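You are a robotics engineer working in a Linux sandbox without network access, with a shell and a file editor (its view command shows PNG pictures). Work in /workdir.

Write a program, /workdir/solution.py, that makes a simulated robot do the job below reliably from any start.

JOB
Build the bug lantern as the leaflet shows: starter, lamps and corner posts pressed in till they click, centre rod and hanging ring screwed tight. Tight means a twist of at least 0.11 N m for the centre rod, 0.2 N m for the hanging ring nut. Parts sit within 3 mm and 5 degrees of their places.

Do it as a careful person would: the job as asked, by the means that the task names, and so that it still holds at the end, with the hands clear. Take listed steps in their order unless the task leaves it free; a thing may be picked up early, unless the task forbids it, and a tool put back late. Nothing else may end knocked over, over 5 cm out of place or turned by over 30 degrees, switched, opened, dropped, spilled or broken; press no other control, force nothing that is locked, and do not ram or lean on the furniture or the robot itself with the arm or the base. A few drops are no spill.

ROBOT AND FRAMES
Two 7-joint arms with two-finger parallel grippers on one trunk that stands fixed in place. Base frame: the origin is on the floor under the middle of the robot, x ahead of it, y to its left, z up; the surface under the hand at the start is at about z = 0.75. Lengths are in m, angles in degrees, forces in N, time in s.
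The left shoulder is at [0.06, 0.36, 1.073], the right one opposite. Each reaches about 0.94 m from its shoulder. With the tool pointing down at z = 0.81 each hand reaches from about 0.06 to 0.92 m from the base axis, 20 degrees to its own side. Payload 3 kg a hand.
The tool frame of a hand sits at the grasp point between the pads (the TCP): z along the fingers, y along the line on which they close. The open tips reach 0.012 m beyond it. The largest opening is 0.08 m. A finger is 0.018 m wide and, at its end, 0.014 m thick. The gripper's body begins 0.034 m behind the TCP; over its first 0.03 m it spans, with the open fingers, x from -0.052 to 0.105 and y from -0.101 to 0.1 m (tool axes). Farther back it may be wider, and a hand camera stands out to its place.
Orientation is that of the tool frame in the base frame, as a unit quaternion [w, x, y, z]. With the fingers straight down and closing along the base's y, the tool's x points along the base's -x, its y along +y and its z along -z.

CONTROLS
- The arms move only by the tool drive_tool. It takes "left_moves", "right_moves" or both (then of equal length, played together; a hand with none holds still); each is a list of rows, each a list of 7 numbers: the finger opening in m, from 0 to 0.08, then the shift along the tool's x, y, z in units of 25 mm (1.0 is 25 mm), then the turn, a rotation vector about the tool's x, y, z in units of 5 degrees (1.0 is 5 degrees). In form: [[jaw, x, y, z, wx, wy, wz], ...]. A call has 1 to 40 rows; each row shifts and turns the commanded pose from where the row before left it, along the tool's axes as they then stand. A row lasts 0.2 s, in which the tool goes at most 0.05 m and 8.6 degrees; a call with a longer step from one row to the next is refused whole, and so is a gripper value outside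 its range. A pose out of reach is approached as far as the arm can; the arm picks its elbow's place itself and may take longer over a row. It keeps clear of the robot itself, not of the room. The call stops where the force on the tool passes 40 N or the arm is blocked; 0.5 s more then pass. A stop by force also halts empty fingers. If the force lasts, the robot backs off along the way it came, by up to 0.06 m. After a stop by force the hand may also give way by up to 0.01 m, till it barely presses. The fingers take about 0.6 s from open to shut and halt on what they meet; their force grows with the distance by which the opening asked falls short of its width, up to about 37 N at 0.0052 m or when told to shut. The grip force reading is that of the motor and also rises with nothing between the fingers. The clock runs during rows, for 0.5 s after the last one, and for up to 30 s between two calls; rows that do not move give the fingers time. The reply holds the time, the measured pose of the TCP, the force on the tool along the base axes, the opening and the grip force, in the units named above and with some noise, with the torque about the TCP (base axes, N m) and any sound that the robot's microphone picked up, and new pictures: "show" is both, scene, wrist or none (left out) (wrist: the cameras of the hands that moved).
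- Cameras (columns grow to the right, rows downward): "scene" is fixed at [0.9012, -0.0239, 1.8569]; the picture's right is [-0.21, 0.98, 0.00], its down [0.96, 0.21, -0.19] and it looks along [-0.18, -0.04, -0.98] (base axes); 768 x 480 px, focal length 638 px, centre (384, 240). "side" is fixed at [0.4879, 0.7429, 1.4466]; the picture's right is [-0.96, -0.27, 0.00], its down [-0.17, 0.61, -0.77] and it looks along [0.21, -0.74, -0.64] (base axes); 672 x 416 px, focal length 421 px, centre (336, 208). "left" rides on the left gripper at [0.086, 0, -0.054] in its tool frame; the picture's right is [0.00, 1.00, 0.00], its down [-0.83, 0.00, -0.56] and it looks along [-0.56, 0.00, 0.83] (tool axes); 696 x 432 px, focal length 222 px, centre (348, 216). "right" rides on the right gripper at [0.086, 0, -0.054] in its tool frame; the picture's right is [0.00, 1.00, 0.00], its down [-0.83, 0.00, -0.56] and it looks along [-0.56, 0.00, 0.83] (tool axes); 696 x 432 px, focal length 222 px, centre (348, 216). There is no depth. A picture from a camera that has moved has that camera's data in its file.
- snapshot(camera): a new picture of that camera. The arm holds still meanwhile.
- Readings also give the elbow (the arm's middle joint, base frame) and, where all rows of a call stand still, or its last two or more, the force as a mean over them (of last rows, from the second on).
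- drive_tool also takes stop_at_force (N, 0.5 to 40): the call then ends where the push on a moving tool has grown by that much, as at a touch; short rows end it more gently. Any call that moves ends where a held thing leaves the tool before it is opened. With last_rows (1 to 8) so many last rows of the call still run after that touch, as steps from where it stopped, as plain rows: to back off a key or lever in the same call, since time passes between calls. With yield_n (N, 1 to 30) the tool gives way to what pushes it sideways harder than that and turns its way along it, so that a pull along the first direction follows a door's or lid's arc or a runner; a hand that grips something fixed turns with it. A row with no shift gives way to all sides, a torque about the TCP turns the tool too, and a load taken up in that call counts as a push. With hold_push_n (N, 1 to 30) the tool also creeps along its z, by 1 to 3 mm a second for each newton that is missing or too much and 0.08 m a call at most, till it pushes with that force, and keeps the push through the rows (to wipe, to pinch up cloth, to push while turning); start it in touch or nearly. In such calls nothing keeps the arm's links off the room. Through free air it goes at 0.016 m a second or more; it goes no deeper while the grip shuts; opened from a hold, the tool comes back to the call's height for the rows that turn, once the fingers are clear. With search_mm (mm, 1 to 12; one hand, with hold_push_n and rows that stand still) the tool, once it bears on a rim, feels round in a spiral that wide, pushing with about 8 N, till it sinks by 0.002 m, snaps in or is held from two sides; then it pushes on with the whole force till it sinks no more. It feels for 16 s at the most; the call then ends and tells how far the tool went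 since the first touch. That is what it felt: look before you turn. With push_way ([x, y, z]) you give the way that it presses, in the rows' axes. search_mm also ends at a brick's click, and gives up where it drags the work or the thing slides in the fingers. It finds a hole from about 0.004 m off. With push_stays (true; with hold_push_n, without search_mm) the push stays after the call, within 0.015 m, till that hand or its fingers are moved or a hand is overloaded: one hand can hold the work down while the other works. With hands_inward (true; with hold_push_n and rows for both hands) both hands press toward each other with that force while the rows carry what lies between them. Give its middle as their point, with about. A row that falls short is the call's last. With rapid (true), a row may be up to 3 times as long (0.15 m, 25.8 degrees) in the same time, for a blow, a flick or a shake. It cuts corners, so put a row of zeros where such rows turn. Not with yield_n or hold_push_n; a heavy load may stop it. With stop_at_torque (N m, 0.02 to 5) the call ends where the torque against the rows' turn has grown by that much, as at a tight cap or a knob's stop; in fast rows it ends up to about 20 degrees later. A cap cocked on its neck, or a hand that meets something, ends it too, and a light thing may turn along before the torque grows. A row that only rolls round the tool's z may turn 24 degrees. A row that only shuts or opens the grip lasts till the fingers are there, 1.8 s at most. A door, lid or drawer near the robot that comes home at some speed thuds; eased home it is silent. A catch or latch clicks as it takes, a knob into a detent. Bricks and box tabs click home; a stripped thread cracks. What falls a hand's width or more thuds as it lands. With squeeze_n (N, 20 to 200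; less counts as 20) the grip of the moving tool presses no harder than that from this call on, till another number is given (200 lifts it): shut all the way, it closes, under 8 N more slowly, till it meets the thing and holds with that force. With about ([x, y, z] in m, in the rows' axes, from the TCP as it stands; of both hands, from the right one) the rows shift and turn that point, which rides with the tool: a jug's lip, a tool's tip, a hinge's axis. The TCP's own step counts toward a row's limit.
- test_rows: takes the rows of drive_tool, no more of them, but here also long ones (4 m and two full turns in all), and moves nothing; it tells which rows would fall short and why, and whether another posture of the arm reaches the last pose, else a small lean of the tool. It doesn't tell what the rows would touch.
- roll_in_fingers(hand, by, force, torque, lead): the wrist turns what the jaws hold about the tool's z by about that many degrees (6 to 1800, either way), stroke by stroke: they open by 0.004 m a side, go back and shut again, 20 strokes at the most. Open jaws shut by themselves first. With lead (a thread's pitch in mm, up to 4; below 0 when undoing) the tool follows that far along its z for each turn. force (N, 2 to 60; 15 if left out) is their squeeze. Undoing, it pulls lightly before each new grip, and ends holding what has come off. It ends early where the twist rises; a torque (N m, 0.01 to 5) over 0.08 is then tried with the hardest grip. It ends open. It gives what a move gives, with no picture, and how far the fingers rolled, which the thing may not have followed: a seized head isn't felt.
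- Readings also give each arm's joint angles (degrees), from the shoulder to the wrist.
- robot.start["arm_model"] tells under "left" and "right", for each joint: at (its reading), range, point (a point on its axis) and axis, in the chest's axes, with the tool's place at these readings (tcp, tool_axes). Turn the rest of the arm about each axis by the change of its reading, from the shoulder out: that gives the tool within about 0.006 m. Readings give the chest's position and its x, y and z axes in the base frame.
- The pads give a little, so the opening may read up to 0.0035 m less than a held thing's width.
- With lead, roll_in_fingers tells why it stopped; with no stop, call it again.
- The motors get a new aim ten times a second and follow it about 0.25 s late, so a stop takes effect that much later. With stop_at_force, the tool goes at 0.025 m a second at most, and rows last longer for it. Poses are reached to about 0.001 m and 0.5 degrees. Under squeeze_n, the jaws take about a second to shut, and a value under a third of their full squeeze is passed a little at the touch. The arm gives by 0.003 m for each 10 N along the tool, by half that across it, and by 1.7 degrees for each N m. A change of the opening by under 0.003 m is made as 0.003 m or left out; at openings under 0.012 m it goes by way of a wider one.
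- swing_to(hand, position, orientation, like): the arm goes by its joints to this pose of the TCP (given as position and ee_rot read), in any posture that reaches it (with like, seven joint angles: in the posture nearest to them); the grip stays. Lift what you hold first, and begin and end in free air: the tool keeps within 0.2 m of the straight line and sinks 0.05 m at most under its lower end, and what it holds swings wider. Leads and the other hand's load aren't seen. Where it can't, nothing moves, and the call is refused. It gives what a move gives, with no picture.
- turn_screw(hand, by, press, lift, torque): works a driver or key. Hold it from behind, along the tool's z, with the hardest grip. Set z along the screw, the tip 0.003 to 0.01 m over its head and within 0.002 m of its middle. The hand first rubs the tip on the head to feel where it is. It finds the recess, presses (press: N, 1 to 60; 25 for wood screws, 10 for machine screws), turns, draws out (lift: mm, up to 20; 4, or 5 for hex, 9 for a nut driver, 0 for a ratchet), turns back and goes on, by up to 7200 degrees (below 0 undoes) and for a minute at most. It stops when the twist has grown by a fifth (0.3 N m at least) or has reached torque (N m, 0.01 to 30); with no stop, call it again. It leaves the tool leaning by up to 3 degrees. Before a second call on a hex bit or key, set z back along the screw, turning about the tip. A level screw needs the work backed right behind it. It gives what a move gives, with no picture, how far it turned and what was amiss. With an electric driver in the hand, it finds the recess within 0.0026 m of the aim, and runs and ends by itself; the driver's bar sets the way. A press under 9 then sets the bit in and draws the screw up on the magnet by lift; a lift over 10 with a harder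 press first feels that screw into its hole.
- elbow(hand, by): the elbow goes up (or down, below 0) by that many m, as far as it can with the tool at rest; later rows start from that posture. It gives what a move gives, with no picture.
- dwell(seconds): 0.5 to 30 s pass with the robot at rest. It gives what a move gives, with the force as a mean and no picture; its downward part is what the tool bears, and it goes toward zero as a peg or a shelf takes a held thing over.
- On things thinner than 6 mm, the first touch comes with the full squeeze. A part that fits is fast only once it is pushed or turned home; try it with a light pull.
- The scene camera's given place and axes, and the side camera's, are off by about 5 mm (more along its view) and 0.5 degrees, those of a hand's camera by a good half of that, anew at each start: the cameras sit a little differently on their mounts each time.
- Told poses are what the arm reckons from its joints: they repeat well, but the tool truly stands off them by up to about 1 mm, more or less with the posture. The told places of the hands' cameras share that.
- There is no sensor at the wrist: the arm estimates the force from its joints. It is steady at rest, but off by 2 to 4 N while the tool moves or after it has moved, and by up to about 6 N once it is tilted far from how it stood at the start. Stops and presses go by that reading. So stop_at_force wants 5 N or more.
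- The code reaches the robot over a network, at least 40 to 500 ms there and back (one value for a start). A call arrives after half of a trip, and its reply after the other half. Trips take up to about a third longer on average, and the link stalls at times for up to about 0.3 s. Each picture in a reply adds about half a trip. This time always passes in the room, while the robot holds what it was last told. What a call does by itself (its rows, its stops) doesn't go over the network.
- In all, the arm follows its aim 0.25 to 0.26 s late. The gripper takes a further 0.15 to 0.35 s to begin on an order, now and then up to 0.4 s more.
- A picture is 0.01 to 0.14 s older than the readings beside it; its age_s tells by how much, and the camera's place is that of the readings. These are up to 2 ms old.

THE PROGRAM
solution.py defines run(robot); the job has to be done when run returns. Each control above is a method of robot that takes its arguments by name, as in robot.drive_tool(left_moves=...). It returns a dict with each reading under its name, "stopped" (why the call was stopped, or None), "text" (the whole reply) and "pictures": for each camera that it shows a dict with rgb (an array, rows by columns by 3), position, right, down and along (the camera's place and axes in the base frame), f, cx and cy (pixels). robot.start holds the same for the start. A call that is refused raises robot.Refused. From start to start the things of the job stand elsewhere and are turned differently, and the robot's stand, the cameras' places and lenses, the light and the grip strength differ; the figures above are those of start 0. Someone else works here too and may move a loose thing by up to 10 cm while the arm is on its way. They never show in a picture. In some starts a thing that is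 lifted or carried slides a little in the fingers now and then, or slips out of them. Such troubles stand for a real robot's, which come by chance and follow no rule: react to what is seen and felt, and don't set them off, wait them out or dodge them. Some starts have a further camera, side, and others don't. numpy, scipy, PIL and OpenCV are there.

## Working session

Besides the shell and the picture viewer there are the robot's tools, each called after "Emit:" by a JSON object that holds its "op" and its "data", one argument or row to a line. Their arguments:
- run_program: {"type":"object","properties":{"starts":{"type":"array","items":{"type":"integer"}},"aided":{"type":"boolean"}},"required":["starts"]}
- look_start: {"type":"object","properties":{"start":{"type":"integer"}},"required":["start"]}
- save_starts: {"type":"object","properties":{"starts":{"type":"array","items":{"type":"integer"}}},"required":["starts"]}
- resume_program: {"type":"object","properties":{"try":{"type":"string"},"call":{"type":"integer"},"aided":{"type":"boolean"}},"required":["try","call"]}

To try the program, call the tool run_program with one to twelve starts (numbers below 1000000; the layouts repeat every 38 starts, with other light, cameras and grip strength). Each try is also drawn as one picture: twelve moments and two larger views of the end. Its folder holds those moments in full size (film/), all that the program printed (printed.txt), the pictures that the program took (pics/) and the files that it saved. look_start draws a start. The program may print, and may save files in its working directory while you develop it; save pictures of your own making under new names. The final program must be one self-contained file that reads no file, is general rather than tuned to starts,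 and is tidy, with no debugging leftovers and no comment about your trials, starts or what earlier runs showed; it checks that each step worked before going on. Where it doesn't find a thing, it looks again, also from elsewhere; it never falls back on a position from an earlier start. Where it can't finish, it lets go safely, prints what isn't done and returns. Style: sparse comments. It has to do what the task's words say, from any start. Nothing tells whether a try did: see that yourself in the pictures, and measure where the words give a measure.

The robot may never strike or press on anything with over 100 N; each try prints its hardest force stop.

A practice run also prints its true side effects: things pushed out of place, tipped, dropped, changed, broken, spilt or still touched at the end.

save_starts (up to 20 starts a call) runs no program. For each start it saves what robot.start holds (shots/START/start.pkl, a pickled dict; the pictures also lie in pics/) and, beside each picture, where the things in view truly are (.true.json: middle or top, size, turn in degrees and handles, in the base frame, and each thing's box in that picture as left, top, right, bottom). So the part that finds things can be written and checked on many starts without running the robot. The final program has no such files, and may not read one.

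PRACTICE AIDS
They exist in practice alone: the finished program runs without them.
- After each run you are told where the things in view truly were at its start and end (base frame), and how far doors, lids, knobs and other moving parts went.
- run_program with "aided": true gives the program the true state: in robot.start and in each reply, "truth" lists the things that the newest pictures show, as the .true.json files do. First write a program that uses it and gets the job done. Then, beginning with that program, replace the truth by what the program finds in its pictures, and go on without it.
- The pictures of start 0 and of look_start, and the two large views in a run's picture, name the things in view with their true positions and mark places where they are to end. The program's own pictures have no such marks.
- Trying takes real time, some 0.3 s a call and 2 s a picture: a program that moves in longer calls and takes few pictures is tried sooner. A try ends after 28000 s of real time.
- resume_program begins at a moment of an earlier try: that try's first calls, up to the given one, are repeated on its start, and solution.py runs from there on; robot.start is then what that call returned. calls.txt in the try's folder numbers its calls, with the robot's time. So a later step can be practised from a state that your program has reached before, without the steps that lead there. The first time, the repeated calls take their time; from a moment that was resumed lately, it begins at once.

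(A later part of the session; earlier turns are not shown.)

```bash
cd /workdir; cat src/d_hand.py src/e_plan.py | cut -c1-200
```

```text
# ---------------------------------------------------------------- arms and hands

class Setback(Exception):
    """A step did not go as planned."""


class Missing(Setback):
    """A search of the whole table came to nothing."""


class Arm:
    """One arm's kinematics, for many postures at once."""

    def __init__(self, start, name):
        model = start['arm_model'][name]
        chest = frame(1000 * np.array(start['chest position']), *start['chest axes'])
        self.zero = np.array(model['at'], float)
        self.points = apply(chest, 1000 * np.array(model['point']))
        self.axes = unit(np.array(model['axis']) @ chest[:3, :3].T)
        self.tool = chest @ frame(1000 * np.array(model['tcp']), *model['tool_axes'])
        self.low, self.high = (np.array(model['range']) + [9, -9]).T
        self.low[3] = 34

    def forward(self, joints):
        """The tool's pose, and a point and the direction of each joint's axis."""
        R, t, points, axes = np.tile(np.eye(3), (len(joints), 1, 1)), np.zeros((len(joints), 3)), [], []
        for p, a, angle in zip(self.points, self.axes, np.radians(joints - self.zero).T[:, :, None, None]):
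            points.append(R @ p + t)
            axes.append(R @ a)
            K = np.cross(np.eye(3), a)
            R = R @ (np.eye(3) + np.sin(angle) * K + (1 - np.cos(angle)) * K @ K)
            t = points[-1] - R @ p
        T = np.tile(np.eye(4), (len(joints), 1, 1))
        T[:, :3, :3], T[:, :3, 3] = R, t
        return T @ self.tool, np.stack(points, 1), np.stack(axes, 1)

    def guess(self, goals):
        reach = goals[:, :3, 3] - 200 * goals[:, :3, 2] - self.points[0]
        joints = np.tile([0.0, 30, 0, 80, 0, 70, 0], (len(goals), 1))
        joints[:, 0] = np.degrees(np.arctan2(reach[:, 1], reach[:, 0])) * np.sign(self.axes[0, 2])
        T, _, axes = self.forward(joints)
        rest = Rotation.from_matrix(goals[:, :3, :3] @ T[:, :3, :3].transpose(0, 2, 1)).as_quat()
        roll = 2 * np.degrees(np.arctan2((rest[:, :3] * axes[:, 6]).sum(1), rest[:, 3]))
        middle = (self.low[6] + self.high[6]) / 2
        joints[:, 6] = np.clip(middle + wrap(roll - middle), self.low[6], self.high[6])
        return joints

    def solve(self, goals, joints=None):
        """Joint angles for the goals, and by how much the tool then misses each."""
        joints = self.guess(goals) if joints is None else np.tile(joints, (len(goals), 1))
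        for _ in range(30):
            T, points, axes = self.forward(joints)
            swing = Rotation.from_matrix(goals[:, :3, :3] @ T[:, :3, :3].transpose(0, 2, 1)).as_rotvec()
            error = np.hstack([goals[:, :3, 3] - T[:, :3, 3], 300 * swing])
            if abs(error).max() < 0.05:
                break
            J = np.concatenate([np.cross(axes, T[:, None, :3, 3] - points), 300 * axes], 2)
            for _ in range(2):
                step = np.degrees(J @ np.linalg.solve(J.transpose(0, 2, 1) @ J + 100 * np.eye(6), error[..., None]))[..., 0]
                J = J * ~((joints <= self.low) & (step < 0) | (joints >= self.high) & (step > 0))[..., None]
            step /= np.maximum(1, abs(step).max(1, keepdims=True) / 15)
            joints = np.clip(joints + step, self.low, self.high)
        return joints, np.linalg.norm(error, axis=1)

    def knuckles(self, joints):
        """Middles of balls of radius LINK that cover the wrist and the forearm."""
        T, points, axes = self.forward(joints)
        wrist, back = points[:, 5], unit(points[:, 3] - points[:, 5])
        balls = [wrist + d * back + s * axes[:, 5] for d in (0, 90, 180, 280) for s in (-40, 40)]
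        return np.stack(balls + [(wrist + T[:, :3, 3] - 207 * T[:, :3, 2]) / 2], 1)


class Hand:
    def __init__(self, robot, name):
        self.robot, self.name, self.side = robot, name, 1 if name == 'left' else -1
        self.arm, self.camera, self.jaw = Arm(robot.start, name), Camera(), 80.0
        self.part = self.grip = self.source = self.taken = None
        self.clicks = 0
        self.read(robot.start)

    def read(self, reply):
        w, x, y, z = reply[self.name + '_ee_rot']
        self.pose = frame(1000 * np.array(reply[self.name + '_position']), *Rotation.from_quat([x, y, z, w]).as_matrix().T)
        self.joints = np.array(reply[self.name + '_joint angles'])
        self.gap = 1000 * reply[self.name + '_finger_gap']
        self.force = np.array(reply[self.name + '_wrist_force'])
        self.torque = np.array(reply[self.name + '_torque'])
        self.stopped = reply['stopped'] or ''
        self.clicks += 'snap' in str(reply.get('heard'))

    def rows(self, poses, stride=45.0):
        rows, here = [], self.pose
        for goal in poses:
            d = untwist(inv(here) @ goal)
            count = int(max(np.linalg.norm(d[:3]) / stride, np.linalg.norm(d[3:]) / 8.2)) + 1
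            rows += [np.r_[d[:3] @ turn(d[3:], k / count)[:3, :3], d[3:]] / count for k in range(count)]
            here = goal
        return rows

    def scaled(self, rows):
        jaw = min(float(self.jaw), 80) / 1000
        return {self.name + '_moves': [[jaw, *(row / [25, 25, 25, 5, 5, 5]).tolist()] for row in rows]}

    def drive(self, rows, still=0, **options):
        """Plays the rows. Returns whether a stop that was asked for ended them."""
        rows = list(rows) + [np.zeros(6)] * still
        for first in range(0, len(rows), 40):
            self.read(self.robot.drive_tool(**self.scaled(rows[first:first + 40]), **options))
            if 'left the tool' in self.stopped or (self.stopped and not options):
                raise Setback(f'the {self.name} hand {self.stopped}')
            if self.stopped:
                return True
        return False

    def move(self, *poses, stride=45.0, still=0, **options):
        return self.drive(self.rows(poses, stride), still, **options)

    def lift(self, height):
        self.move(above(self.pose, height), still=2)

    def roll(self, angle):
        count = int(abs(angle) / 23) + 1
        self.drive([np.r_[np.zeros(5), angle / count]] * count)

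    def lower(self, goal, beyond, slack, force=6):
        """Comes down to the goal or until something bears. Returns how far above the goal it ended."""
        for _ in range(4):
            before = self.pose[2, 3]
            stopped = self.move(above(goal, -beyond), stop_at_force=force)
            if not stopped or self.pose[2, 3] - goal[2, 3] < slack or before - self.pose[2, 3] < 1:
                break
        return self.pose[2, 3] - goal[2, 3]

    def feel(self):
        """Feels round for the opening that the held part stands over."""
        self.drive([], 6, hold_push_n=9, search_mm=5, push_way=(-self.pose[2, :3]).tolist())

    def press(self, clicks, idle):
        """Pushes straight down, giving way sideways, until there has been a further click."""
        start, pushed = self.pose[:3, 3], np.zeros(3)
        while self.clicks == clicks and pushed[2] > -45:
            spare = 39 - np.linalg.norm(self.force)
            step = np.r_[np.clip(0.15 * (self.force - idle)[:2], -1, 1), -9 if spare < 2 else -min(3, spare / 2.5)]
            pushed += step
            if self.move(shift(step) @ self.pose, stop_at_force=40):
                return
        self.move(shift(self.pose[:3, 3] - start - pushed) @ self.pose)

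    def tug(self):
        """Whether the held part stays where it is under a light pull."""
        self.drive([], 2)
        before = self.pose[2, 3]
        self.lift(4)
        rise = self.pose[2, 3] - before
        note('  tug', round(rise, 2))  # dev
        self.lift(-4)
        return rise < 1.5

    def swing(self, goal):
        x, y, z, w = Rotation.from_matrix(goal[:3, :3]).as_quat().tolist()
        like = self.arm.solve(goal[None])[0][0].tolist()
        self.read(self.robot.swing_to(hand=self.name, position=(goal[:3, 3] / 1000).tolist(), orientation=[w, x, y, z], like=like))
        self.drive([], 2)

    def falls_short(self, poses):
        rows = self.rows(poses)
        return len(rows) <= 40 and 'short by' in self.robot.test_rows(**self.scaled(rows))['text']

    def open(self, width):
        self.jaw = width
        self.drive([], 1)

    def look(self):
        view = View(self.robot.snapshot(camera=self.name)['pictures'][self.name], self.camera, self.gap)
        self.pose = view.tool
        return view

    def bodies(self):
        return [(BODY, self.pose)] + finger_bodies(self.pose, self.gap)


# ---------------------------------------------------------------- planning

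THREAD, PITCH = 6.0, 1.0
FIRST_TURN, STROKE, NUDGE = 60.0, 180.0, 20.0
FREE_RUN = 360 * THREAD / PITCH - NUDGE
HOVER, BEARING = 55.0, 2.5
PARTNERS = {}


@dataclass(eq=False)
class Thing:
    """Its place is in the frame of its holder (a hand or another thing) if it has one; None while it is lost.
    least is the credit below which it is taken to be gone from there."""
    kind: Kind
    place: np.ndarray = None
    holder: object = None
    done: bool = False
    fallen: bool = False
    tumbled: bool = False
    turned: float = 0.0
    least: float = CREDIT
    twists: tuple = ()

    @property
    def pose(self):
        return self.place if self.holder is None else self.holder.pose @ self.place

    @property
    def known(self):
        return self.place is not None and (not isinstance(self.holder, Thing) or self.holder.known)

    @property
    def tight(self):
        """Whether the last twists that it took show it to be tight; the fewer they are, the more they must show."""
        return any(np.mean(self.twists[-n:]) > self.kind.tight * (1 + 0.55 / np.sqrt(n)) for n in range(2, len(self.twists) + 1))

    def put(self, pose, holder=None):
        self.holder, self.place = holder, pose if holder is None else inv(holder.pose) @ pose


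@dataclass(eq=False)
class Grip:
    """tool is the tool's pose in the part's frame. The jaws come at it turned by skew, and square it up as they shut;
    they stand wider than the part by `spare`. With a path the tool first goes through those eight poses. With a drag
    (x, y, angle) the fingertips only slide the part along."""
    tool: np.ndarray
    spot: Spot
    cost: float
    skew: float = 0.0
    spare: float = 12.0
    path: tuple = ()
    drag: tuple = None

    def at(self, pose):
        tool = pose @ (self.path[0] if self.path else self.tool)
        return spun(tool, tool[:3, 3], Z, self.skew) if self.skew else tool

    @property
    def opening(self):
        return min(80.0, self.spot.width + self.spare + abs(self.skew) / 2.5)

    @property
    def release(self):
        return self.spot.width + 6


@dataclass(eq=False)
class Placing:
    """seat is the part's pose in the holder's frame; the hand lets go when the part is `early` mm above it."""
    holder: Thing
    seat: np.ndarray
    early: float
    cost: float


@functools.cache
def hand_volume(gap):
    """The boxes of the fingers and those of the rest of the hand."""
    fingers = np.array(FINGER_BOXES) + [0, 0, gap / 2, gap / 2, 0, 0]
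    return np.vstack([fingers, fingers[:, [0, 1, 3, 2, 4, 5]] * [1, 1, -1, -1, 1, 1]]), np.array(HAND_BOXES) + [-2, 2] * 3


def room(points, tool, gap, most=12.0):
    """How far the hand at this pose stays from the points, up to `most`."""
    local = tool[:3, :3].T.astype(np.float32) @ points.T - (tool[:3, 3] @ tool[:3, :3]).astype(np.float32)[:, None]
    local = local[:, (local[2] < 11 + most) & (abs(local[0]) < 116 + most) & (abs(local[1]) < 106 + most)]
    fingers, body = hand_volume(round(gap))
    for boxes, p in ((fingers, local[:, abs(local[0]) < 10 + most]), (body, local[:, local[2] < most - 32])):
        x, y, z = (np.maximum(boxes[:, 2 * k, None] - p[k], p[k] - boxes[:, 2 * k + 1, None]) for k in range(3))
        most = np.maximum(np.maximum(x, y), z).min(initial=most)
    return float(most)


def headroom(tool, gap):
    """The heights of the fingers and of the rest of the hand above the table."""
    return [(boxes.reshape(-1, 3, 2) * tool[2, :3, None]).min(2).sum(1).min() + tool[2, 3] - TABLE for boxes in hand_volume(round(gap))]


def pointing(target, way, lean):
    """A pose at the target whose camera and wrist lie toward the horizontal direction `way`."""
    return shift(target) @ turn(Z, np.degrees(np.arctan2(way[1], way[0]))) @ turn(Y, lean) @ turn(X, 180)


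def dragged(tool, move):
    """The stages of a shift along x and y with a turn about the tool, as transforms in the base frame."""
    return [shift(s * move[0], s * move[1], 0) @ spun(UP, tool[:3, 3], Z, s * move[2]) for s in np.arange(1, 9) / 8]


def all_grips(kind, pose=UP):
    level = np.cross(Z, pose[:3, 2]) @ pose[:3, :3]
    levelled = turn(Z, np.degrees(np.arctan2(level[1], level[0])) if np.linalg.norm(level) > 0.3 else 0)
    leans = [turn(Y, lean) @ turn(X, 180) for lean in (*range(-180, 180, 15), -127, -53, -10, 10, 53, 127)]
    return [Grip(shift(spot.x, 0, spot.z) @ (levelled if spot.spins is ROUND else UP) @ spin @ lean, spot, spot.cost)
            for spot in kind.spots for spin in spot.spins for lean in leans]


def rims(shape, pose):
    """For each edge of a plate: a frame at the middle of its underside, with y along the plate's upper normal and z
    toward the opposite edge; its length; and how far off that edge is."""
    half, normal = shape.high.max(0) - shape.middle, pose[:3, 1] * np.sign(pose[2, 1] + 1e-9)
    for k, sign in itertools.product((0, 2), (1, -1)):
        inward = sign * pose[:3, k]
        middle = apply(pose, shape.middle) - half[k] * inward - 1.5 * normal
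        yield frame(middle, np.cross(normal, inward), normal, inward), 2 * half[2 - k], 2 * half[k]


def scoop(edge, span, depth, lean, wide):
    """How a leaning hand raises a plate's edge on one pad, that reaches `depth` past it, until the plate lies flat on
    that pad. Returns the tool's poses and the first opening."""
    slope = angle_between(edge[:3, 2], Z) - 90
    sink = np.clip(apply(edge, [0, 0, span])[2] - TABLE - 4, 0, 20) * (slope < 45)
    askew, poses = np.clip(90 - slope - lean, 0, 80), []
    opening = 80 if wide else np.clip((8 + depth * np.sin(np.radians(askew))) / np.cos(np.radians(askew)), 18, 80)
    for s, gap in zip((0, 0.25, 0.6, 1, 1, 1, 1), closing(opening)):
        rise = s * max(0, askew - 8)
        raised = above(edge, -s * sink) @ shift(0, 0, span) @ turn(X, rise) @ shift(0, 0, -span)
        poses.append(raised @ turn(X, askew - rise) @ shift(0, gap / 2, depth - 10))
    inward = np.r_[unit(poses[0][:2, 1]), 0]
    return [shift(-(4 + depth * np.sin(np.radians(lean))) * inward) @ poses[0]] + [shift(3 * inward) @ T for T in poses], opening


def closing(opening):
    return np.interp(range(7), [3, 6], [opening, 13])


def standing(kind, grip, leeway):
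    """How the part has to be tilted for the hand to stand it up with this grip; None if that cannot be done.
    With leeway the hand may let go so much higher, and lean so much farther."""
    for tilt in (0, kind.rights):
        pose = turn(unit(np.cross(Z, grip.tool[:3, 2])), tilt)
< truncated lines 334-503 >
...ouch in list(touches.values())[:6]:
            tool = start @ touch.tool
            moves = RNG.uniform([-70, -90, -70], [30, 90, 70], (150, 3)) * RNG.uniform(0.4, 1, (150, 3))
            if part.fallen:
                lengths = RNG.choice([-1, 1], 75) * np.geomspace(12, 120, 75)
                moves[::2] = moves[::2] * RNG.uniform(0, 0.6, (75, 1)) ** 3 + np.outer(lengths, [*start[:2, 2], 0])
            stages = np.array([dragged(tool, move) for move in moves])
            swept = skin @ stages[..., :2, :3].swapaxes(2, 3) + stages[..., None, :2, 3]
            clear = (tree.query(swept)[0].min(2) > least).all(1)
            clear &= abs(swept[:, -1, :, 1] - (left + right) / 2).max(1) < max(left - right, np.ptp([left, right, *skin[:, 1]])) / 2
            clear &= hand.arm.solve(stages[:, -1] @ tool, hand.arm.solve(tool[None])[0])[1] < 1
            moves, stages = moves[clear], stages[clear]
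            tools = (stages[:, 1::3] @ above(tool, -3 - BEARING)).reshape(-1, 4, 4)
            costs = self.strain(hand, tools, np.full(len(tools), touch.opening), points)
            found += [(replace(touch, cost=touch.cost + cost / 2 + np.linalg.norm(move) / 40, drag=tuple(move)), T, now - hardship(T))
                      for move, T, cost in zip(moves, stages[:, -1], costs.reshape(-1, 3).max(1)) if cost < np.inf]
        ways, onward = [], self.prospects(hand, part, self.reaches(part, (18, -18))) if found else []
        onward = [g for g in onward if g.spare > 6]
        for way, T, gain in sorted(found, key=lambda f: f[0].cost - f[2] / 3)[:30]:
            part.put(T @ start)
            ways += [replace(way, cost=way.cost + g.cost / 4) for g in self.ranked(hand, onward, part)[:1]]
            ways += [replace(way, cost=way.cost + 100 - gain / 3)] if gain > 8 else []
        part.put(start)
        return ways

    def ranked(self, hand, grips, part, stroke=0.0, lift=0.0):
        """Those of the grips that the hand can take on the part, easiest first."""
        costs = self.strain(hand, np.reshape([g.at(above(part.pose, lift)) for g in grips], (-1, 4, 4)),
                            np.array([g.opening for g in grips]), skin_of(self.bodies()), stroke)
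        others = skin_of(self.bodies(part))
        return sorted((replace(g, cost=g.cost + c) for g, c in zip(grips, costs)
                       if c < np.inf and room(others, g.at(part.pose), g.spot.width, 1) > 0), key=lambda g: g.cost)

    def picks(self, hand, part):
        return self.ranked(hand, self.reaches(part), part) + (self.scoops(hand, part) if part.fallen and part.kind.plate else [])

    def vacancies(self, kind, holder):
        """The free seats or slots for a part of this kind, in the holder's frame."""
        seats = kind.seats if holder is self.base else SLOTS.get((holder.kind.name, kind.name), ())
        taken = [t.place for t in self.things if t.holder is holder and t.kind.name == kind.name]
        return [seat for seat in seats if all(np.linalg.norm((seat - T)[:2, 3]) > 12 for T in taken)]

    def placings(self, hand, part, grips, holder, seats=None):
        """For each grip, the easiest way to set the part into a free seat of the base or the rack, or None."""
        kind = part.kind
        seats = seats or [seat @ S for seat in self.vacancies(kind, holder) for S in kind.turns]
        ways = list(itertools.product(seats, (0, 4, 7) if kind.shape is GRID else (0,)))
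        if not ways or not grips:
            return [None] * len(grips)
        gaps, points = np.repeat([g.release for g in grips], len(ways)), skin_of(self.bodies(part))
        poses, tools = np.array([above(holder.pose @ seat, early) for seat, early in ways]), np.array([g.tool for g in grips])
        costs = np.max([self.strain(hand, (poses @ turn(Z, -angle) @ tools[:, None]).reshape(-1, 4, 4), gaps, points, lean=kind.lean)
                        for angle in (0, FIRST_TURN)[:1 + (kind.fastening == 'screw')]], 0).reshape(len(grips), -1)
        far_first = [-0.01, 0.04 * hand.side * (kind.shape is LAMP), 0]
        costs += [3 + early / 7 + holder.pose[:3, :3] @ seat[:3, 3] @ far_first for seat, early in ways]
        if holder is self.base:
            costs[:, poses[:, 2, 2] < 0] += 45 if kind.plate else np.inf
        if kind.fastening == 'press':
            costs += np.maximum(0, angle_between(abs(tools[:, :3, 2]), Z) - 20)[:, None] / 2
            costs[np.linalg.norm(tools[:, :2, 3], axis=1) > 7] = np.inf
        return [Placing(holder, *ways[row.argmin()], row.min()) if row.min() < np.inf else None for row in costs]

    def seatable(self, hand, part):
        """The grips from an end with which the hand can seat the part, and what that costs, easiest first."""
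        grips = end_grips(part.kind)
        costs = {g: g.cost + p.cost for g, p in zip(grips, self.placings(hand, part, grips, self.base)) if p}
        return dict(sorted(costs.items(), key=lambda item: item[1])[:40])

    def prospects(self, hand, part, grips):
        """The grips, costed by what follows: a seat, the other hand, a slot, standing the part up or just turning it."""
        def cost(grip, seat, slot):
            if seat and seat.cost < 45:
                return seat.cost
            partner = next(partners(part.kind, grip, seatable), None)
            ways = [seat and seat.cost, partner and 12 + seatable[partner], slot and 20 + slot.cost]
            if not part.kind.plate and standing(part.kind, grip, 2) is not None:
                ways.append(25)
            return min(filter(None, ways), default=50 + angle_between(grip.at(part.pose)[:3, 2], -Z) / 5 + 50 * part.kind.plate)

        astray = part.holder is None or part.pose[2, 2] < 0
        seatable = self.seatable(self.other(hand), part) if astray else {}
        seats = self.placings(hand, part, grips, self.base)
        slots = self.placings(hand, part, grips, self.rack) if astray else [None] * len(grips)
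        return [replace(g, cost=g.cost + cost(g, seat, slot)) for g, seat, slot in zip(grips, seats, slots) if seat or astray]

    def meeting(self, giver):
        """The other hand's grip and the part's pose in which to hand the held part over; None if there are none."""
        taker, part, held = self.other(giver), giver.part, giver.grip.tool
        seatable, ways = self.seatable(taker, part), []
        for grip in partners(part.kind, giver.grip, seatable):
            y, z = unit(giver.side * (grip.tool - held)[:3, 2]), -unit((grip.tool + held)[:3, 2])
            between = frame((grip.tool + held)[:3, 3] / 2, np.cross(y, z), y, z)
            ways += [(replace(grip, cost=seatable[grip]), shift(x, self.middle, TABLE + 330) @ turn(Z, yaw) @ inv(between))
                     for x in (580, 680) for yaw in (0, 25, -25)]
        if not ways:
            return None
        poses, tools, points = np.array([T for _, T in ways]), np.array([g.tool for g, _ in ways]), skin_of(self.bodies(part))
        costs = [g.cost for g, _ in ways] + sum(
            self.strain(hand, poses @ T @ shift(0, 0, -back), np.full(len(ways), 80), points) / 2
            for hand, T in ((giver, held), (taker, tools)) for back in (0, 90))
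        return ways[costs.argmin()] if costs.min() < np.inf else None

    def choose_pick(self, parts):
        """The part, hand and grip that lead to a seat most easily, fallen parts first; None if there are none."""
        pairs = list(itertools.product(parts, self.hands))
        ways = [(part, hand, g) for part, hand in pairs for g in self.prospects(hand, part, self.picks(hand, part))]
        if all(g.cost > 50 for _, _, g in ways):
            slides = self.shoves if parts[0].kind.plate else self.drags
            ways += [(part, hand, g) for part, hand in pairs if part.holder is None for g in slides(hand, part)]
        return min(ways, key=lambda way: way[2].cost - 25 * (way[0].fallen and not way[2].drag), default=None)

    def grounded(self, thing, pose, within=5.0, tilt=8.0):
        """The pose set down flat on the table or in the tray beneath it, if it is nearly so."""
        shape = thing.kind.shape
        middle = apply(pose, shape.middle)
        up = max(((pose @ S)[:3, :3] @ rest[2, :3] for rest in thing.kind.rests for S in thing.kind.turns), key=lambda up: up[2])
        if angle_between(up, Z) < tilt:
            pose = spun(pose, middle, unit(np.cross(up, Z)), angle_between(up, Z))
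        in_tray = thing in self.parts and any((abs(apply(inv(t.pose), middle)[:2]) < [124, 164]).all()
                                              for t in (self.rack, self.tray) if t.known)
        drop = apply(pose, shape.skin)[:, 2].min() - TABLE - 4 * in_tray
        return above(pose, -drop * (drop < within))

    def free_places(self, hand, rest, points):
        """Poses like the given one, in every yaw, in which the hand can lay its part clear of everything, with costs."""
        part, shape, tree = hand.part, hand.part.kind.shape, cKDTree(points[points[:, 2] > TABLE + 6, :2])
        (x, right, _), left = self.tray.pose[:3, 3], self.rack.pose[1, 3]
        sites = np.array(list(itertools.product(x + np.arange(shape.radius - 100, 200, 12), np.arange(right - 144, left + 145, 12), [TABLE])))
        far = np.maximum(np.linalg.norm((sites - hand.arm.points[0])[:, :2], axis=1) - 700, 0)
        for yaw in range(0, 360, 20):
            lying, poses = turn(Z, yaw) @ shift(-apply(rest, shape.middle)) @ rest, []
            free = tree.query(sites[:, None, :2] + apply(lying, shape.skin[::len(shape.skin) // 40])[:, :2])[0].min(1)
            merit = np.where((free > 9) & (far < 150), np.minimum(free, 45) - far / 5 + 6 * RNG.random(len(sites)), -np.inf)
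            while len(poses) < 10 and merit.max() > -np.inf:
                site = sites[merit.argmax()]
                merit[np.linalg.norm(sites - site, axis=1) < 45] = -np.inf
                T = self.grounded(part, shift(site) @ lying, 100)
                fingers, body = headroom(T @ hand.grip.tool, hand.grip.release)
                poses.append(above(T, max(0, self.floor(part, T) + 2 - fingers, 8 - body)))
            costs = self.strain(hand, np.reshape(poses, (-1, 4, 4)) @ hand.grip.tool, np.full(len(poses), hand.grip.release), points)
            yield from [(T, cost) for T, cost in zip(poses, costs) if cost < np.inf][:3]

    def laying(self, hand):
        """The pose in which to set the held part down so that it is easiest to go on from there."""
        part, points = hand.part, skin_of(self.bodies(hand.part))
        held, best = part.place, (np.inf, None)
        for rest in () if part.kind.plate else (hand.source, standing(part.kind, hand.grip, 7)):
            onward = {}
            for pose, cost in [] if rest is None else list(self.free_places(hand, rest, points)):
                part.put(self.grounded(part, pose, 100, 30))
                onward = onward or {h: self.prospects(h, part, self.reaches(part, ())) for h in self.hands}
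                after = [g.cost for h in self.hands for g in self.ranked(h, onward[h], part)]
                best = min(best, (cost / 2 + min(after, default=100) + RNG.random(), pose), key=lambda way: way[0])
        part.place, part.holder = held, hand
        return best[1]

    def wrench(self, part, spot, leans, span):
        """The hand and grip for turning a started part through the span."""
        grips = [Grip(shift(0, 0, spot.z) @ spin @ turn(Y, lean) @ turn(X, 180), spot, 0.0) for spin in spot.spins for lean in leans]
        ends, ways = part.pose @ turn(Z, -span) @ np.array([g.tool for g in grips]), []
        for hand in self.hands:
            costs = self.strain(hand, ends, np.full(len(ends), grips[0].opening), skin_of(self.bodies(part)))
            costs += apart(hand.pose, part.pose)[0] / 200
            ways += [(hand, g) for g in self.ranked(hand, [replace(g, cost=c) for g, c in zip(grips, costs)], part, span)]
        if all(g.cost == np.inf for _, g in ways):
            self.failed.clear()
            raise Setback(f'there is no way to turn the {part.kind.name}')
        return min(ways, key=lambda way: way[1].cost)

    def arm_room(self, hand, poses, joints, stance=None):
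        """How far the hand and its arm stay from the other one, as that stands or at the given pose and joint angles."""
        other = self.other(hand)
        pose, angles = stance or (other.pose, other.joints)
        load = [(other.part.kind.shape, other.part.pose)] if other.part else []
        points = skin_of([(BODY, pose)] + finger_bodies(pose, other.gap) + load)[::4]
        mine, theirs = hand.arm.knuckles(joints).reshape(-1, 3), other.arm.knuckles(angles[None])[0]
        hand_to_arm = min(room(theirs.astype(np.float32), T, 80, 100 + LINK) for T in poses) - LINK
        arm_to_arm = np.linalg.norm(mine[:, None] - theirs, axis=2).min() - 2 * LINK
        if hand.part:
            carried = skin_of([(hand.part.kind.shape, T @ hand.part.place) for T in poses])[::5]
            hand_to_arm = min(hand_to_arm, room(carried, pose, 80, 100))
        return min(hand_to_arm, arm_to_arm, cKDTree(points).query(mine)[0].min() - LINK,
                   *[room(points, T, 80, 100) for T in poses])

    def route(self, hand, goal, berth=35.0):
        """Poses that lead up, across and down to the goal, clear of everything; None if there are none."""
        points = skin_of(self.bodies(*[h.part for h in self.hands if h.part]))
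        tree, load = cKDTree(points), apply(hand.part.place, hand.part.kind.shape.skin[::3]) if hand.part else np.zeros((1, 3))
        for level in max(hand.pose[2, 3], goal[2, 3]) + np.arange(0, 260, 25):
            a, b = (above(T, level - T[2, 3]) for T in (hand.pose, goal))
            first, last = hand.arm.solve(a[None], hand.joints), hand.arm.solve(b[None])
            steps = np.linspace(0, 1, 60)[:, None]
            joints = first[0] + steps * (last[0] - first[0])
            poses = hand.arm.forward(joints)[0]
            ends = [untwist(inv(P) @ T) * (miss < 2) for P, T, miss in ((poses[0], a, first[1]), (poses[-1], b, last[1]))]
            poses = np.array([P @ twist(ends[0] + s * (ends[1] - ends[0])) for P, s in zip(poses, steps)])
            length = np.r_[0, np.cumsum([max(np.divide(apart(*pair), (44, 8))) for pair in zip(poses, poses[1:])])]
            keep = np.searchsorted(length, np.linspace(0, length[-1], int(1.25 * length[-1]) + 2) - 1e-9)
            poses, joints = poses[keep], joints[keep]
            if (tree.query(np.vstack([apply(T, load) for T in poses]), distance_upper_bound=30)[0].min() > 22
                    and tree.query(hand.arm.knuckles(joints), distance_upper_bound=LINK + 30)[0].min() > LINK + 15
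                    and all(room(points, T, 80, 20) >= 20 for T in poses)):
                joints = np.vstack([joints, hand.arm.solve(goal[None], joints[-1])[0]])
                return [*poses, goal] if self.arm_room(hand, [*poses[1:], goal], joints[1:]) > berth else None
        return None
```

```bash
cd /workdir; sed -n 150,325p src/e_plan.py | cut -c1-200
```

```text
    With leeway the hand may let go so much higher, and lean so much farther."""
    for tilt in (0, kind.rights):
        pose = turn(unit(np.cross(Z, grip.tool[:3, 2])), tilt)
        tool = above(pose, TABLE - apply(pose, kind.shape.skin)[:, 2].min()) @ grip.tool
        fingers, body = headroom(tool, grip.release)
        if angle_between(tool[:3, 2], -Z) < 56 + leeway and max(2 - fingers, 8 - body) < leeway:
            return pose
    return None


def apart_on(kind, held, grip):
    """Whether the other hand can come to this grip on a held part, and the first draw back, without touching."""
    pairs = [(skin_of([(BODY, a.tool)] + finger_bodies(a.tool, a.opening)), b) for a, b in ((held, grip), (grip, held))]
    return room(kind.shape.skin, grip.tool, grip.opening) > 2 and all(
        room(points, g.tool @ shift(0, 0, -back), g.opening) > 9 for back in (0, 25, 50) for points, g in pairs)


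@functools.cache
def end_grips(kind):
    """The grips from either end. A grid's have to lean, for the hand to clear the rod."""
    ends, most = {S[2, 2] > 0: S for S in kind.turns}.values(), 31 if kind.shape is GRID else 1
    grips = [g for g in all_grips(kind) if angle_between(g.tool[:3, 2], -Z) < most and g.cost < 10]
    return [replace(g, tool=S @ g.tool) for g in grips for S in ends] if kind.long else []


def partners(kind, held, grips):
    """Those of the grips by which the other hand can take over a part that is held from the side."""
    for grip in grips:
        key = grip, *np.round(held.tool[:3] * [10, 10, 10, 0.2]).ravel()
        if key not in PARTNERS:
            PARTNERS[key] = (abs(grip.tool[:3, 2] @ held.tool[:3, 2]) < 0.65 and np.linalg.norm((grip.tool - held.tool)[:3, 3]) > 35
                             and apart_on(kind, held, grip))
        if PARTNERS[key]:
            yield grip


class Planner:
    def __init__(self, hands, things):
        self.hands, self.things, self.failed, self.middle = hands, things, [], 0.0
        self.base, self.rack, self.tray, self.leaflet, *self.parts = things

    def other(self, hand):
        return self.hands[hand is self.hands[0]]

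    def bodies(self, *without):
        return [(t.kind.shape, t.pose) for t in self.things if t.known and t not in without and t.holder not in without]

    def has_failed(self, hand, pose):
        """Whether the hand has come to grief at this pose, or over it."""
        return any(h is hand and np.linalg.norm((T - pose)[:2, 3]) + apart(T, pose)[1] < 8 and -5 < (T - pose)[2, 3] < 130
                   for h, T in self.failed)

    def strain(self, hand, tools, gaps, points, stroke=0.0, lean=64.0):
        """How awkward each pose is for the hand, coming down from above; infinite where it cannot be done."""
        leans = angle_between(tools[:, :3, 2], -Z)
        costs, upright = np.full(len(tools), np.inf), np.flatnonzero(leans < lean)
        if not len(upright):
            return costs
        keys = np.c_[tools[upright].reshape(-1, 16), gaps[upright]].round(2) + 0.0
        _, first, back = np.unique(keys, axis=0, return_index=True, return_inverse=True)
        poses, gaps = tools[upright[first]], gaps[upright[first]]
        joints, miss = hand.arm.solve(poses)
        end, balls = joints[:, 6] - hand.side * stroke, hand.arm.knuckles(joints)
        links = np.minimum(cKDTree(points).query(balls, distance_upper_bound=LINK + 30)[0], balls[..., 2] - TABLE).min(1) - LINK
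        margin = np.minimum(joints - hand.arm.low, hand.arm.high - joints)
        found = np.maximum(0, [15, 15, 15, 22, 15, 15, 15] - margin).sum(1) / 7 + abs(joints[:, 6] - hand.joints[6]) / 500
        found += np.maximum(0, -hand.side * poses[:, 1, 3] - 120) / 20
        found[(miss > 1) | (links < 0) | (end < hand.arm.low[6]) | (end > hand.arm.high[6])] = np.inf
        near = points[np.linalg.norm(points[:, :2] - poses[:, :2, 3].mean(0), axis=1) < 330]
        for i in np.flatnonzero(found < np.inf):
            fingers, body = headroom(poses[i], gaps[i])
            free = 0.0 if fingers < 1 or self.has_failed(hand, poses[i]) else min(body, 12.0)
            for height in (0, 14, 40):
                free = room(near, above(poses[i], height), gaps[i], free) if free > 0.5 else free
            found[i] += 6 / (free + 0.5) + 12 / (links[i] + 4) if free > 0.5 else np.inf
        costs[upright] = found[back.ravel()] + leans[upright] / 30 + np.maximum(0, leans[upright] - 50) / 5
        return costs

    @staticmethod
    def floor(part, pose):
        return apply(pose, part.kind.shape.skin)[:, 2].min() - TABLE

    def reaches(self, part, skews=(18, -18, 30, -30)):
        """The grips on a resting part that come from above with level jaws and keep off its support."""
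        pose, floor, grips = part.pose, self.floor(part, part.pose), []
        slant, extras = (0.3, (0, 4, 8, 11.5)) if part.fallen else (0.14, (0, 4))
        spares = (30,) * part.kind.plate + (12,) + (6,) * part.fallen
        for grip in all_grips(part.kind.fallen if part.fallen else part.kind, pose):
            tool = pose @ grip.tool
            if tool[2, 2] < -0.45 and abs(tool[2, 1]) < slant:
                finger = headroom(tool, grip.opening)[0]
                lift = max(0, floor + 2.2 - finger)
                turns = (0, *skews) if grip.spot.amid and abs(pose[2, 2]) < 0.2 else (0,)
                grips += [Grip(inv(pose) @ above(tool, lift + extra), grip.spot,
                               grip.cost + extra ** 2 / 12 + (skew / 9) ** 2 + 3 * spares.index(spare), skew, spare)
                          for extra, skew, spare in itertools.product(extras if finger < floor + 8 else (0,), turns, spares)
                          if lift + extra < 15]
        return grips

    def passable(self, hand, part, grips):
        """Those of the grips for whose path the hand has room all the way."""
        grips = self.ranked(hand, grips, part)
        stages = np.reshape([part.pose @ T for g in grips for T in g.path[1::2]], (-1, 4, 4))
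        costs = self.strain(hand, stages, np.repeat([g.opening for g in grips], 4), skin_of(self.bodies(part)))
        return [replace(g, cost=(g.cost + c) / 2 + 8) for g, c in zip(grips, costs.reshape(-1, 4).max(1)) if c < np.inf]

    def scoops(self, hand, part):
        """Grips that begin with a finger slipped under an edge of a fallen plate."""
        pose, grips = part.pose, []
        for rim, length, span in rims(part.kind.shape, pose):
            if rim[2, 2] > 0.15 or abs(rim[2, 0]) > 0.6:
                continue
            slope = angle_between(rim[:3, 2], Z) - 90
            for lean, wide in itertools.product((45, 40, 36, 33, 30, 22, 8), (False, True)):
                slippery = max(0, 44 - lean - 0.65 * slope)
                for along, depth in itertools.product(np.linspace(-1, 1, 15) * (length / 2 - 4), (12, 9, 7, 5)):
                    edge, spot = rim @ shift(along, 0, 0), Spot(along, 0, 3, HALVES)
                    if slippery < 15 and edge[2, 3] > TABLE + 9 + depth:
                        path, opening = scoop(edge, span, depth, lean, wide)
                        cost = abs(along) / 15 + max(0, abs(along) + 9 - length / 2) + 12 - depth + 2 * slippery + wide
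                        grips += [Grip(inv(pose) @ edge @ shift(0, 1.5, depth - 10) @ spin, spot, cost, spare=opening - 3,
                                       path=tuple(inv(pose) @ T @ spin for T in path)) for spin in HALVES]
        return self.passable(hand, part, grips)

    def shoves(self, hand, part):
        """Ways to push a fallen plate along, with a finger at its side, until a corner stands clear."""
        start, points, ways = part.pose, skin_of(self.bodies(part)), []
        for (rim, length, span), distance in itertools.product(rims(part.kind.shape, start), (18, 27, 38)):
            x, y, z = apply(inv(rim), points).T
            if abs(rim[2, 2]) > 0.2 or ((abs(x) < length / 2 - 3) & (abs(y - 1.5) < 1.2) & (abs(z - span - distance / 2) < distance / 2)).any():
                continue
            way, grips = np.r_[unit(rim[:2, 2]), 0], []
            for along, gap, aside, facing in itertools.product(np.linspace(-0.3, 0.3, 9) * length, (9, 14), (4, -4, 8, -8), (1, -1)):
                tool = pointing(apply(rim, [along, 1.5, 0]) - 14 * way, facing * way, 0) @ shift(0, aside + np.sign(aside) * gap / 2, -4)
                path = tuple(inv(start) @ shift(s * way) @ tool for s in np.linspace(0, distance + 5, 8))
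                grips.append(Grip(path[0], Spot(0, 0, gap - 12, HALVES), (tool[2, 3] - TABLE) / 5, path=path, drag=(*distance * way[:2], 0)))
            grips = sorted(self.passable(hand, part, grips), key=lambda g: g.cost)[:1]
            part.put(shift(distance * way) @ start)
            onward = [g.cost for _ in grips for g in self.prospects(hand, part, self.picks(hand, part))]
            ways += [replace(g, cost=g.cost + 40 + min(onward, default=300) / 2) for g in grips]
            part.put(start)
        return ways

    @staticmethod
    def touches(part):
        """Ways to set the fingertips on the back of a lying part: close together at its foot, or apart along it."""
        pose, shape, grips = part.pose, part.kind.shape, []
        skin, sideways = apply(pose, shape.skin), unit(np.cross(pose[:3, 2], Z))
        for (z, gap), yaw in itertools.product(((12, 4), (61, 20), (78, 20)), range(0, 360, 30)):
            askew, point, way = abs(wrap(yaw, 180)), apply(pose, [0, 0, z]), apply(turn(Z, yaw), sideways)
            if abs(pose[2, 2]) < 0.3 and z < 2 * shape.middle[2] and (gap < 10 or askew < 45):
                top = skin[np.linalg.norm((skin - point)[:, :2], axis=1) < gap / 2 + 18, 2].max()
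                grips += [Grip(inv(pose) @ pointing([*(point - short * way)[:2], top + 3], way, -lean) @ shift(8.75, 0, -10),
                               Spot(0, z, gap - 12, [yaw]), 55 + short + abs(lean - 45) / 5 + askew / 45)
                          for lean in (10, 30, 45, 52) for short in (0, 4, 8)]
        return grips

    def drags(self, hand, part):
        """Ways to drag a part that lies beyond any grip to where it can be gripped, or at least toward there."""
        start, points, skin = part.pose, skin_of(self.bodies(part)), apply(part.pose, part.kind.shape.skin[::8])
        tree = cKDTree(points[points[:, 2] > TABLE + self.floor(part, start) + 2, :2])
        least = np.minimum(3 if part.fallen else 8, tree.query(skin[:, :2])[0].min() + np.linspace(-1, 0 if part.fallen else 6, 8))
        right, left = self.tray.pose[1, 3] - 230, self.rack.pose[1, 3] + 230

        def hardship(T):
            ends = (apply(T @ start, np.outer([0.25, 1.75], part.kind.shape.middle)) - hand.arm.points[0])[:, :2]
            remote = np.maximum(np.linalg.norm(ends, axis=1), 750) - 100 * abs(unit(ends) @ (T @ start)[:2, 2])
            return remote.min() - np.minimum(tree.query(apply(T, skin)[:, :2])[0], 35).mean()

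        touches, found, now = {}, [], hardship(UP)
        for touch in self.ranked(hand, self.touches(part), part):
            touches.setdefault((touch.spot.z, *touch.spot.spins), touch)
        for touch in list(touches.values())[:6]:
            tool = start @ touch.tool
            moves = RNG.uniform([-70, -90, -70], [30, 90, 70], (150, 3)) * RNG.uniform(0.4, 1, (150, 3))
            if part.fallen:
```

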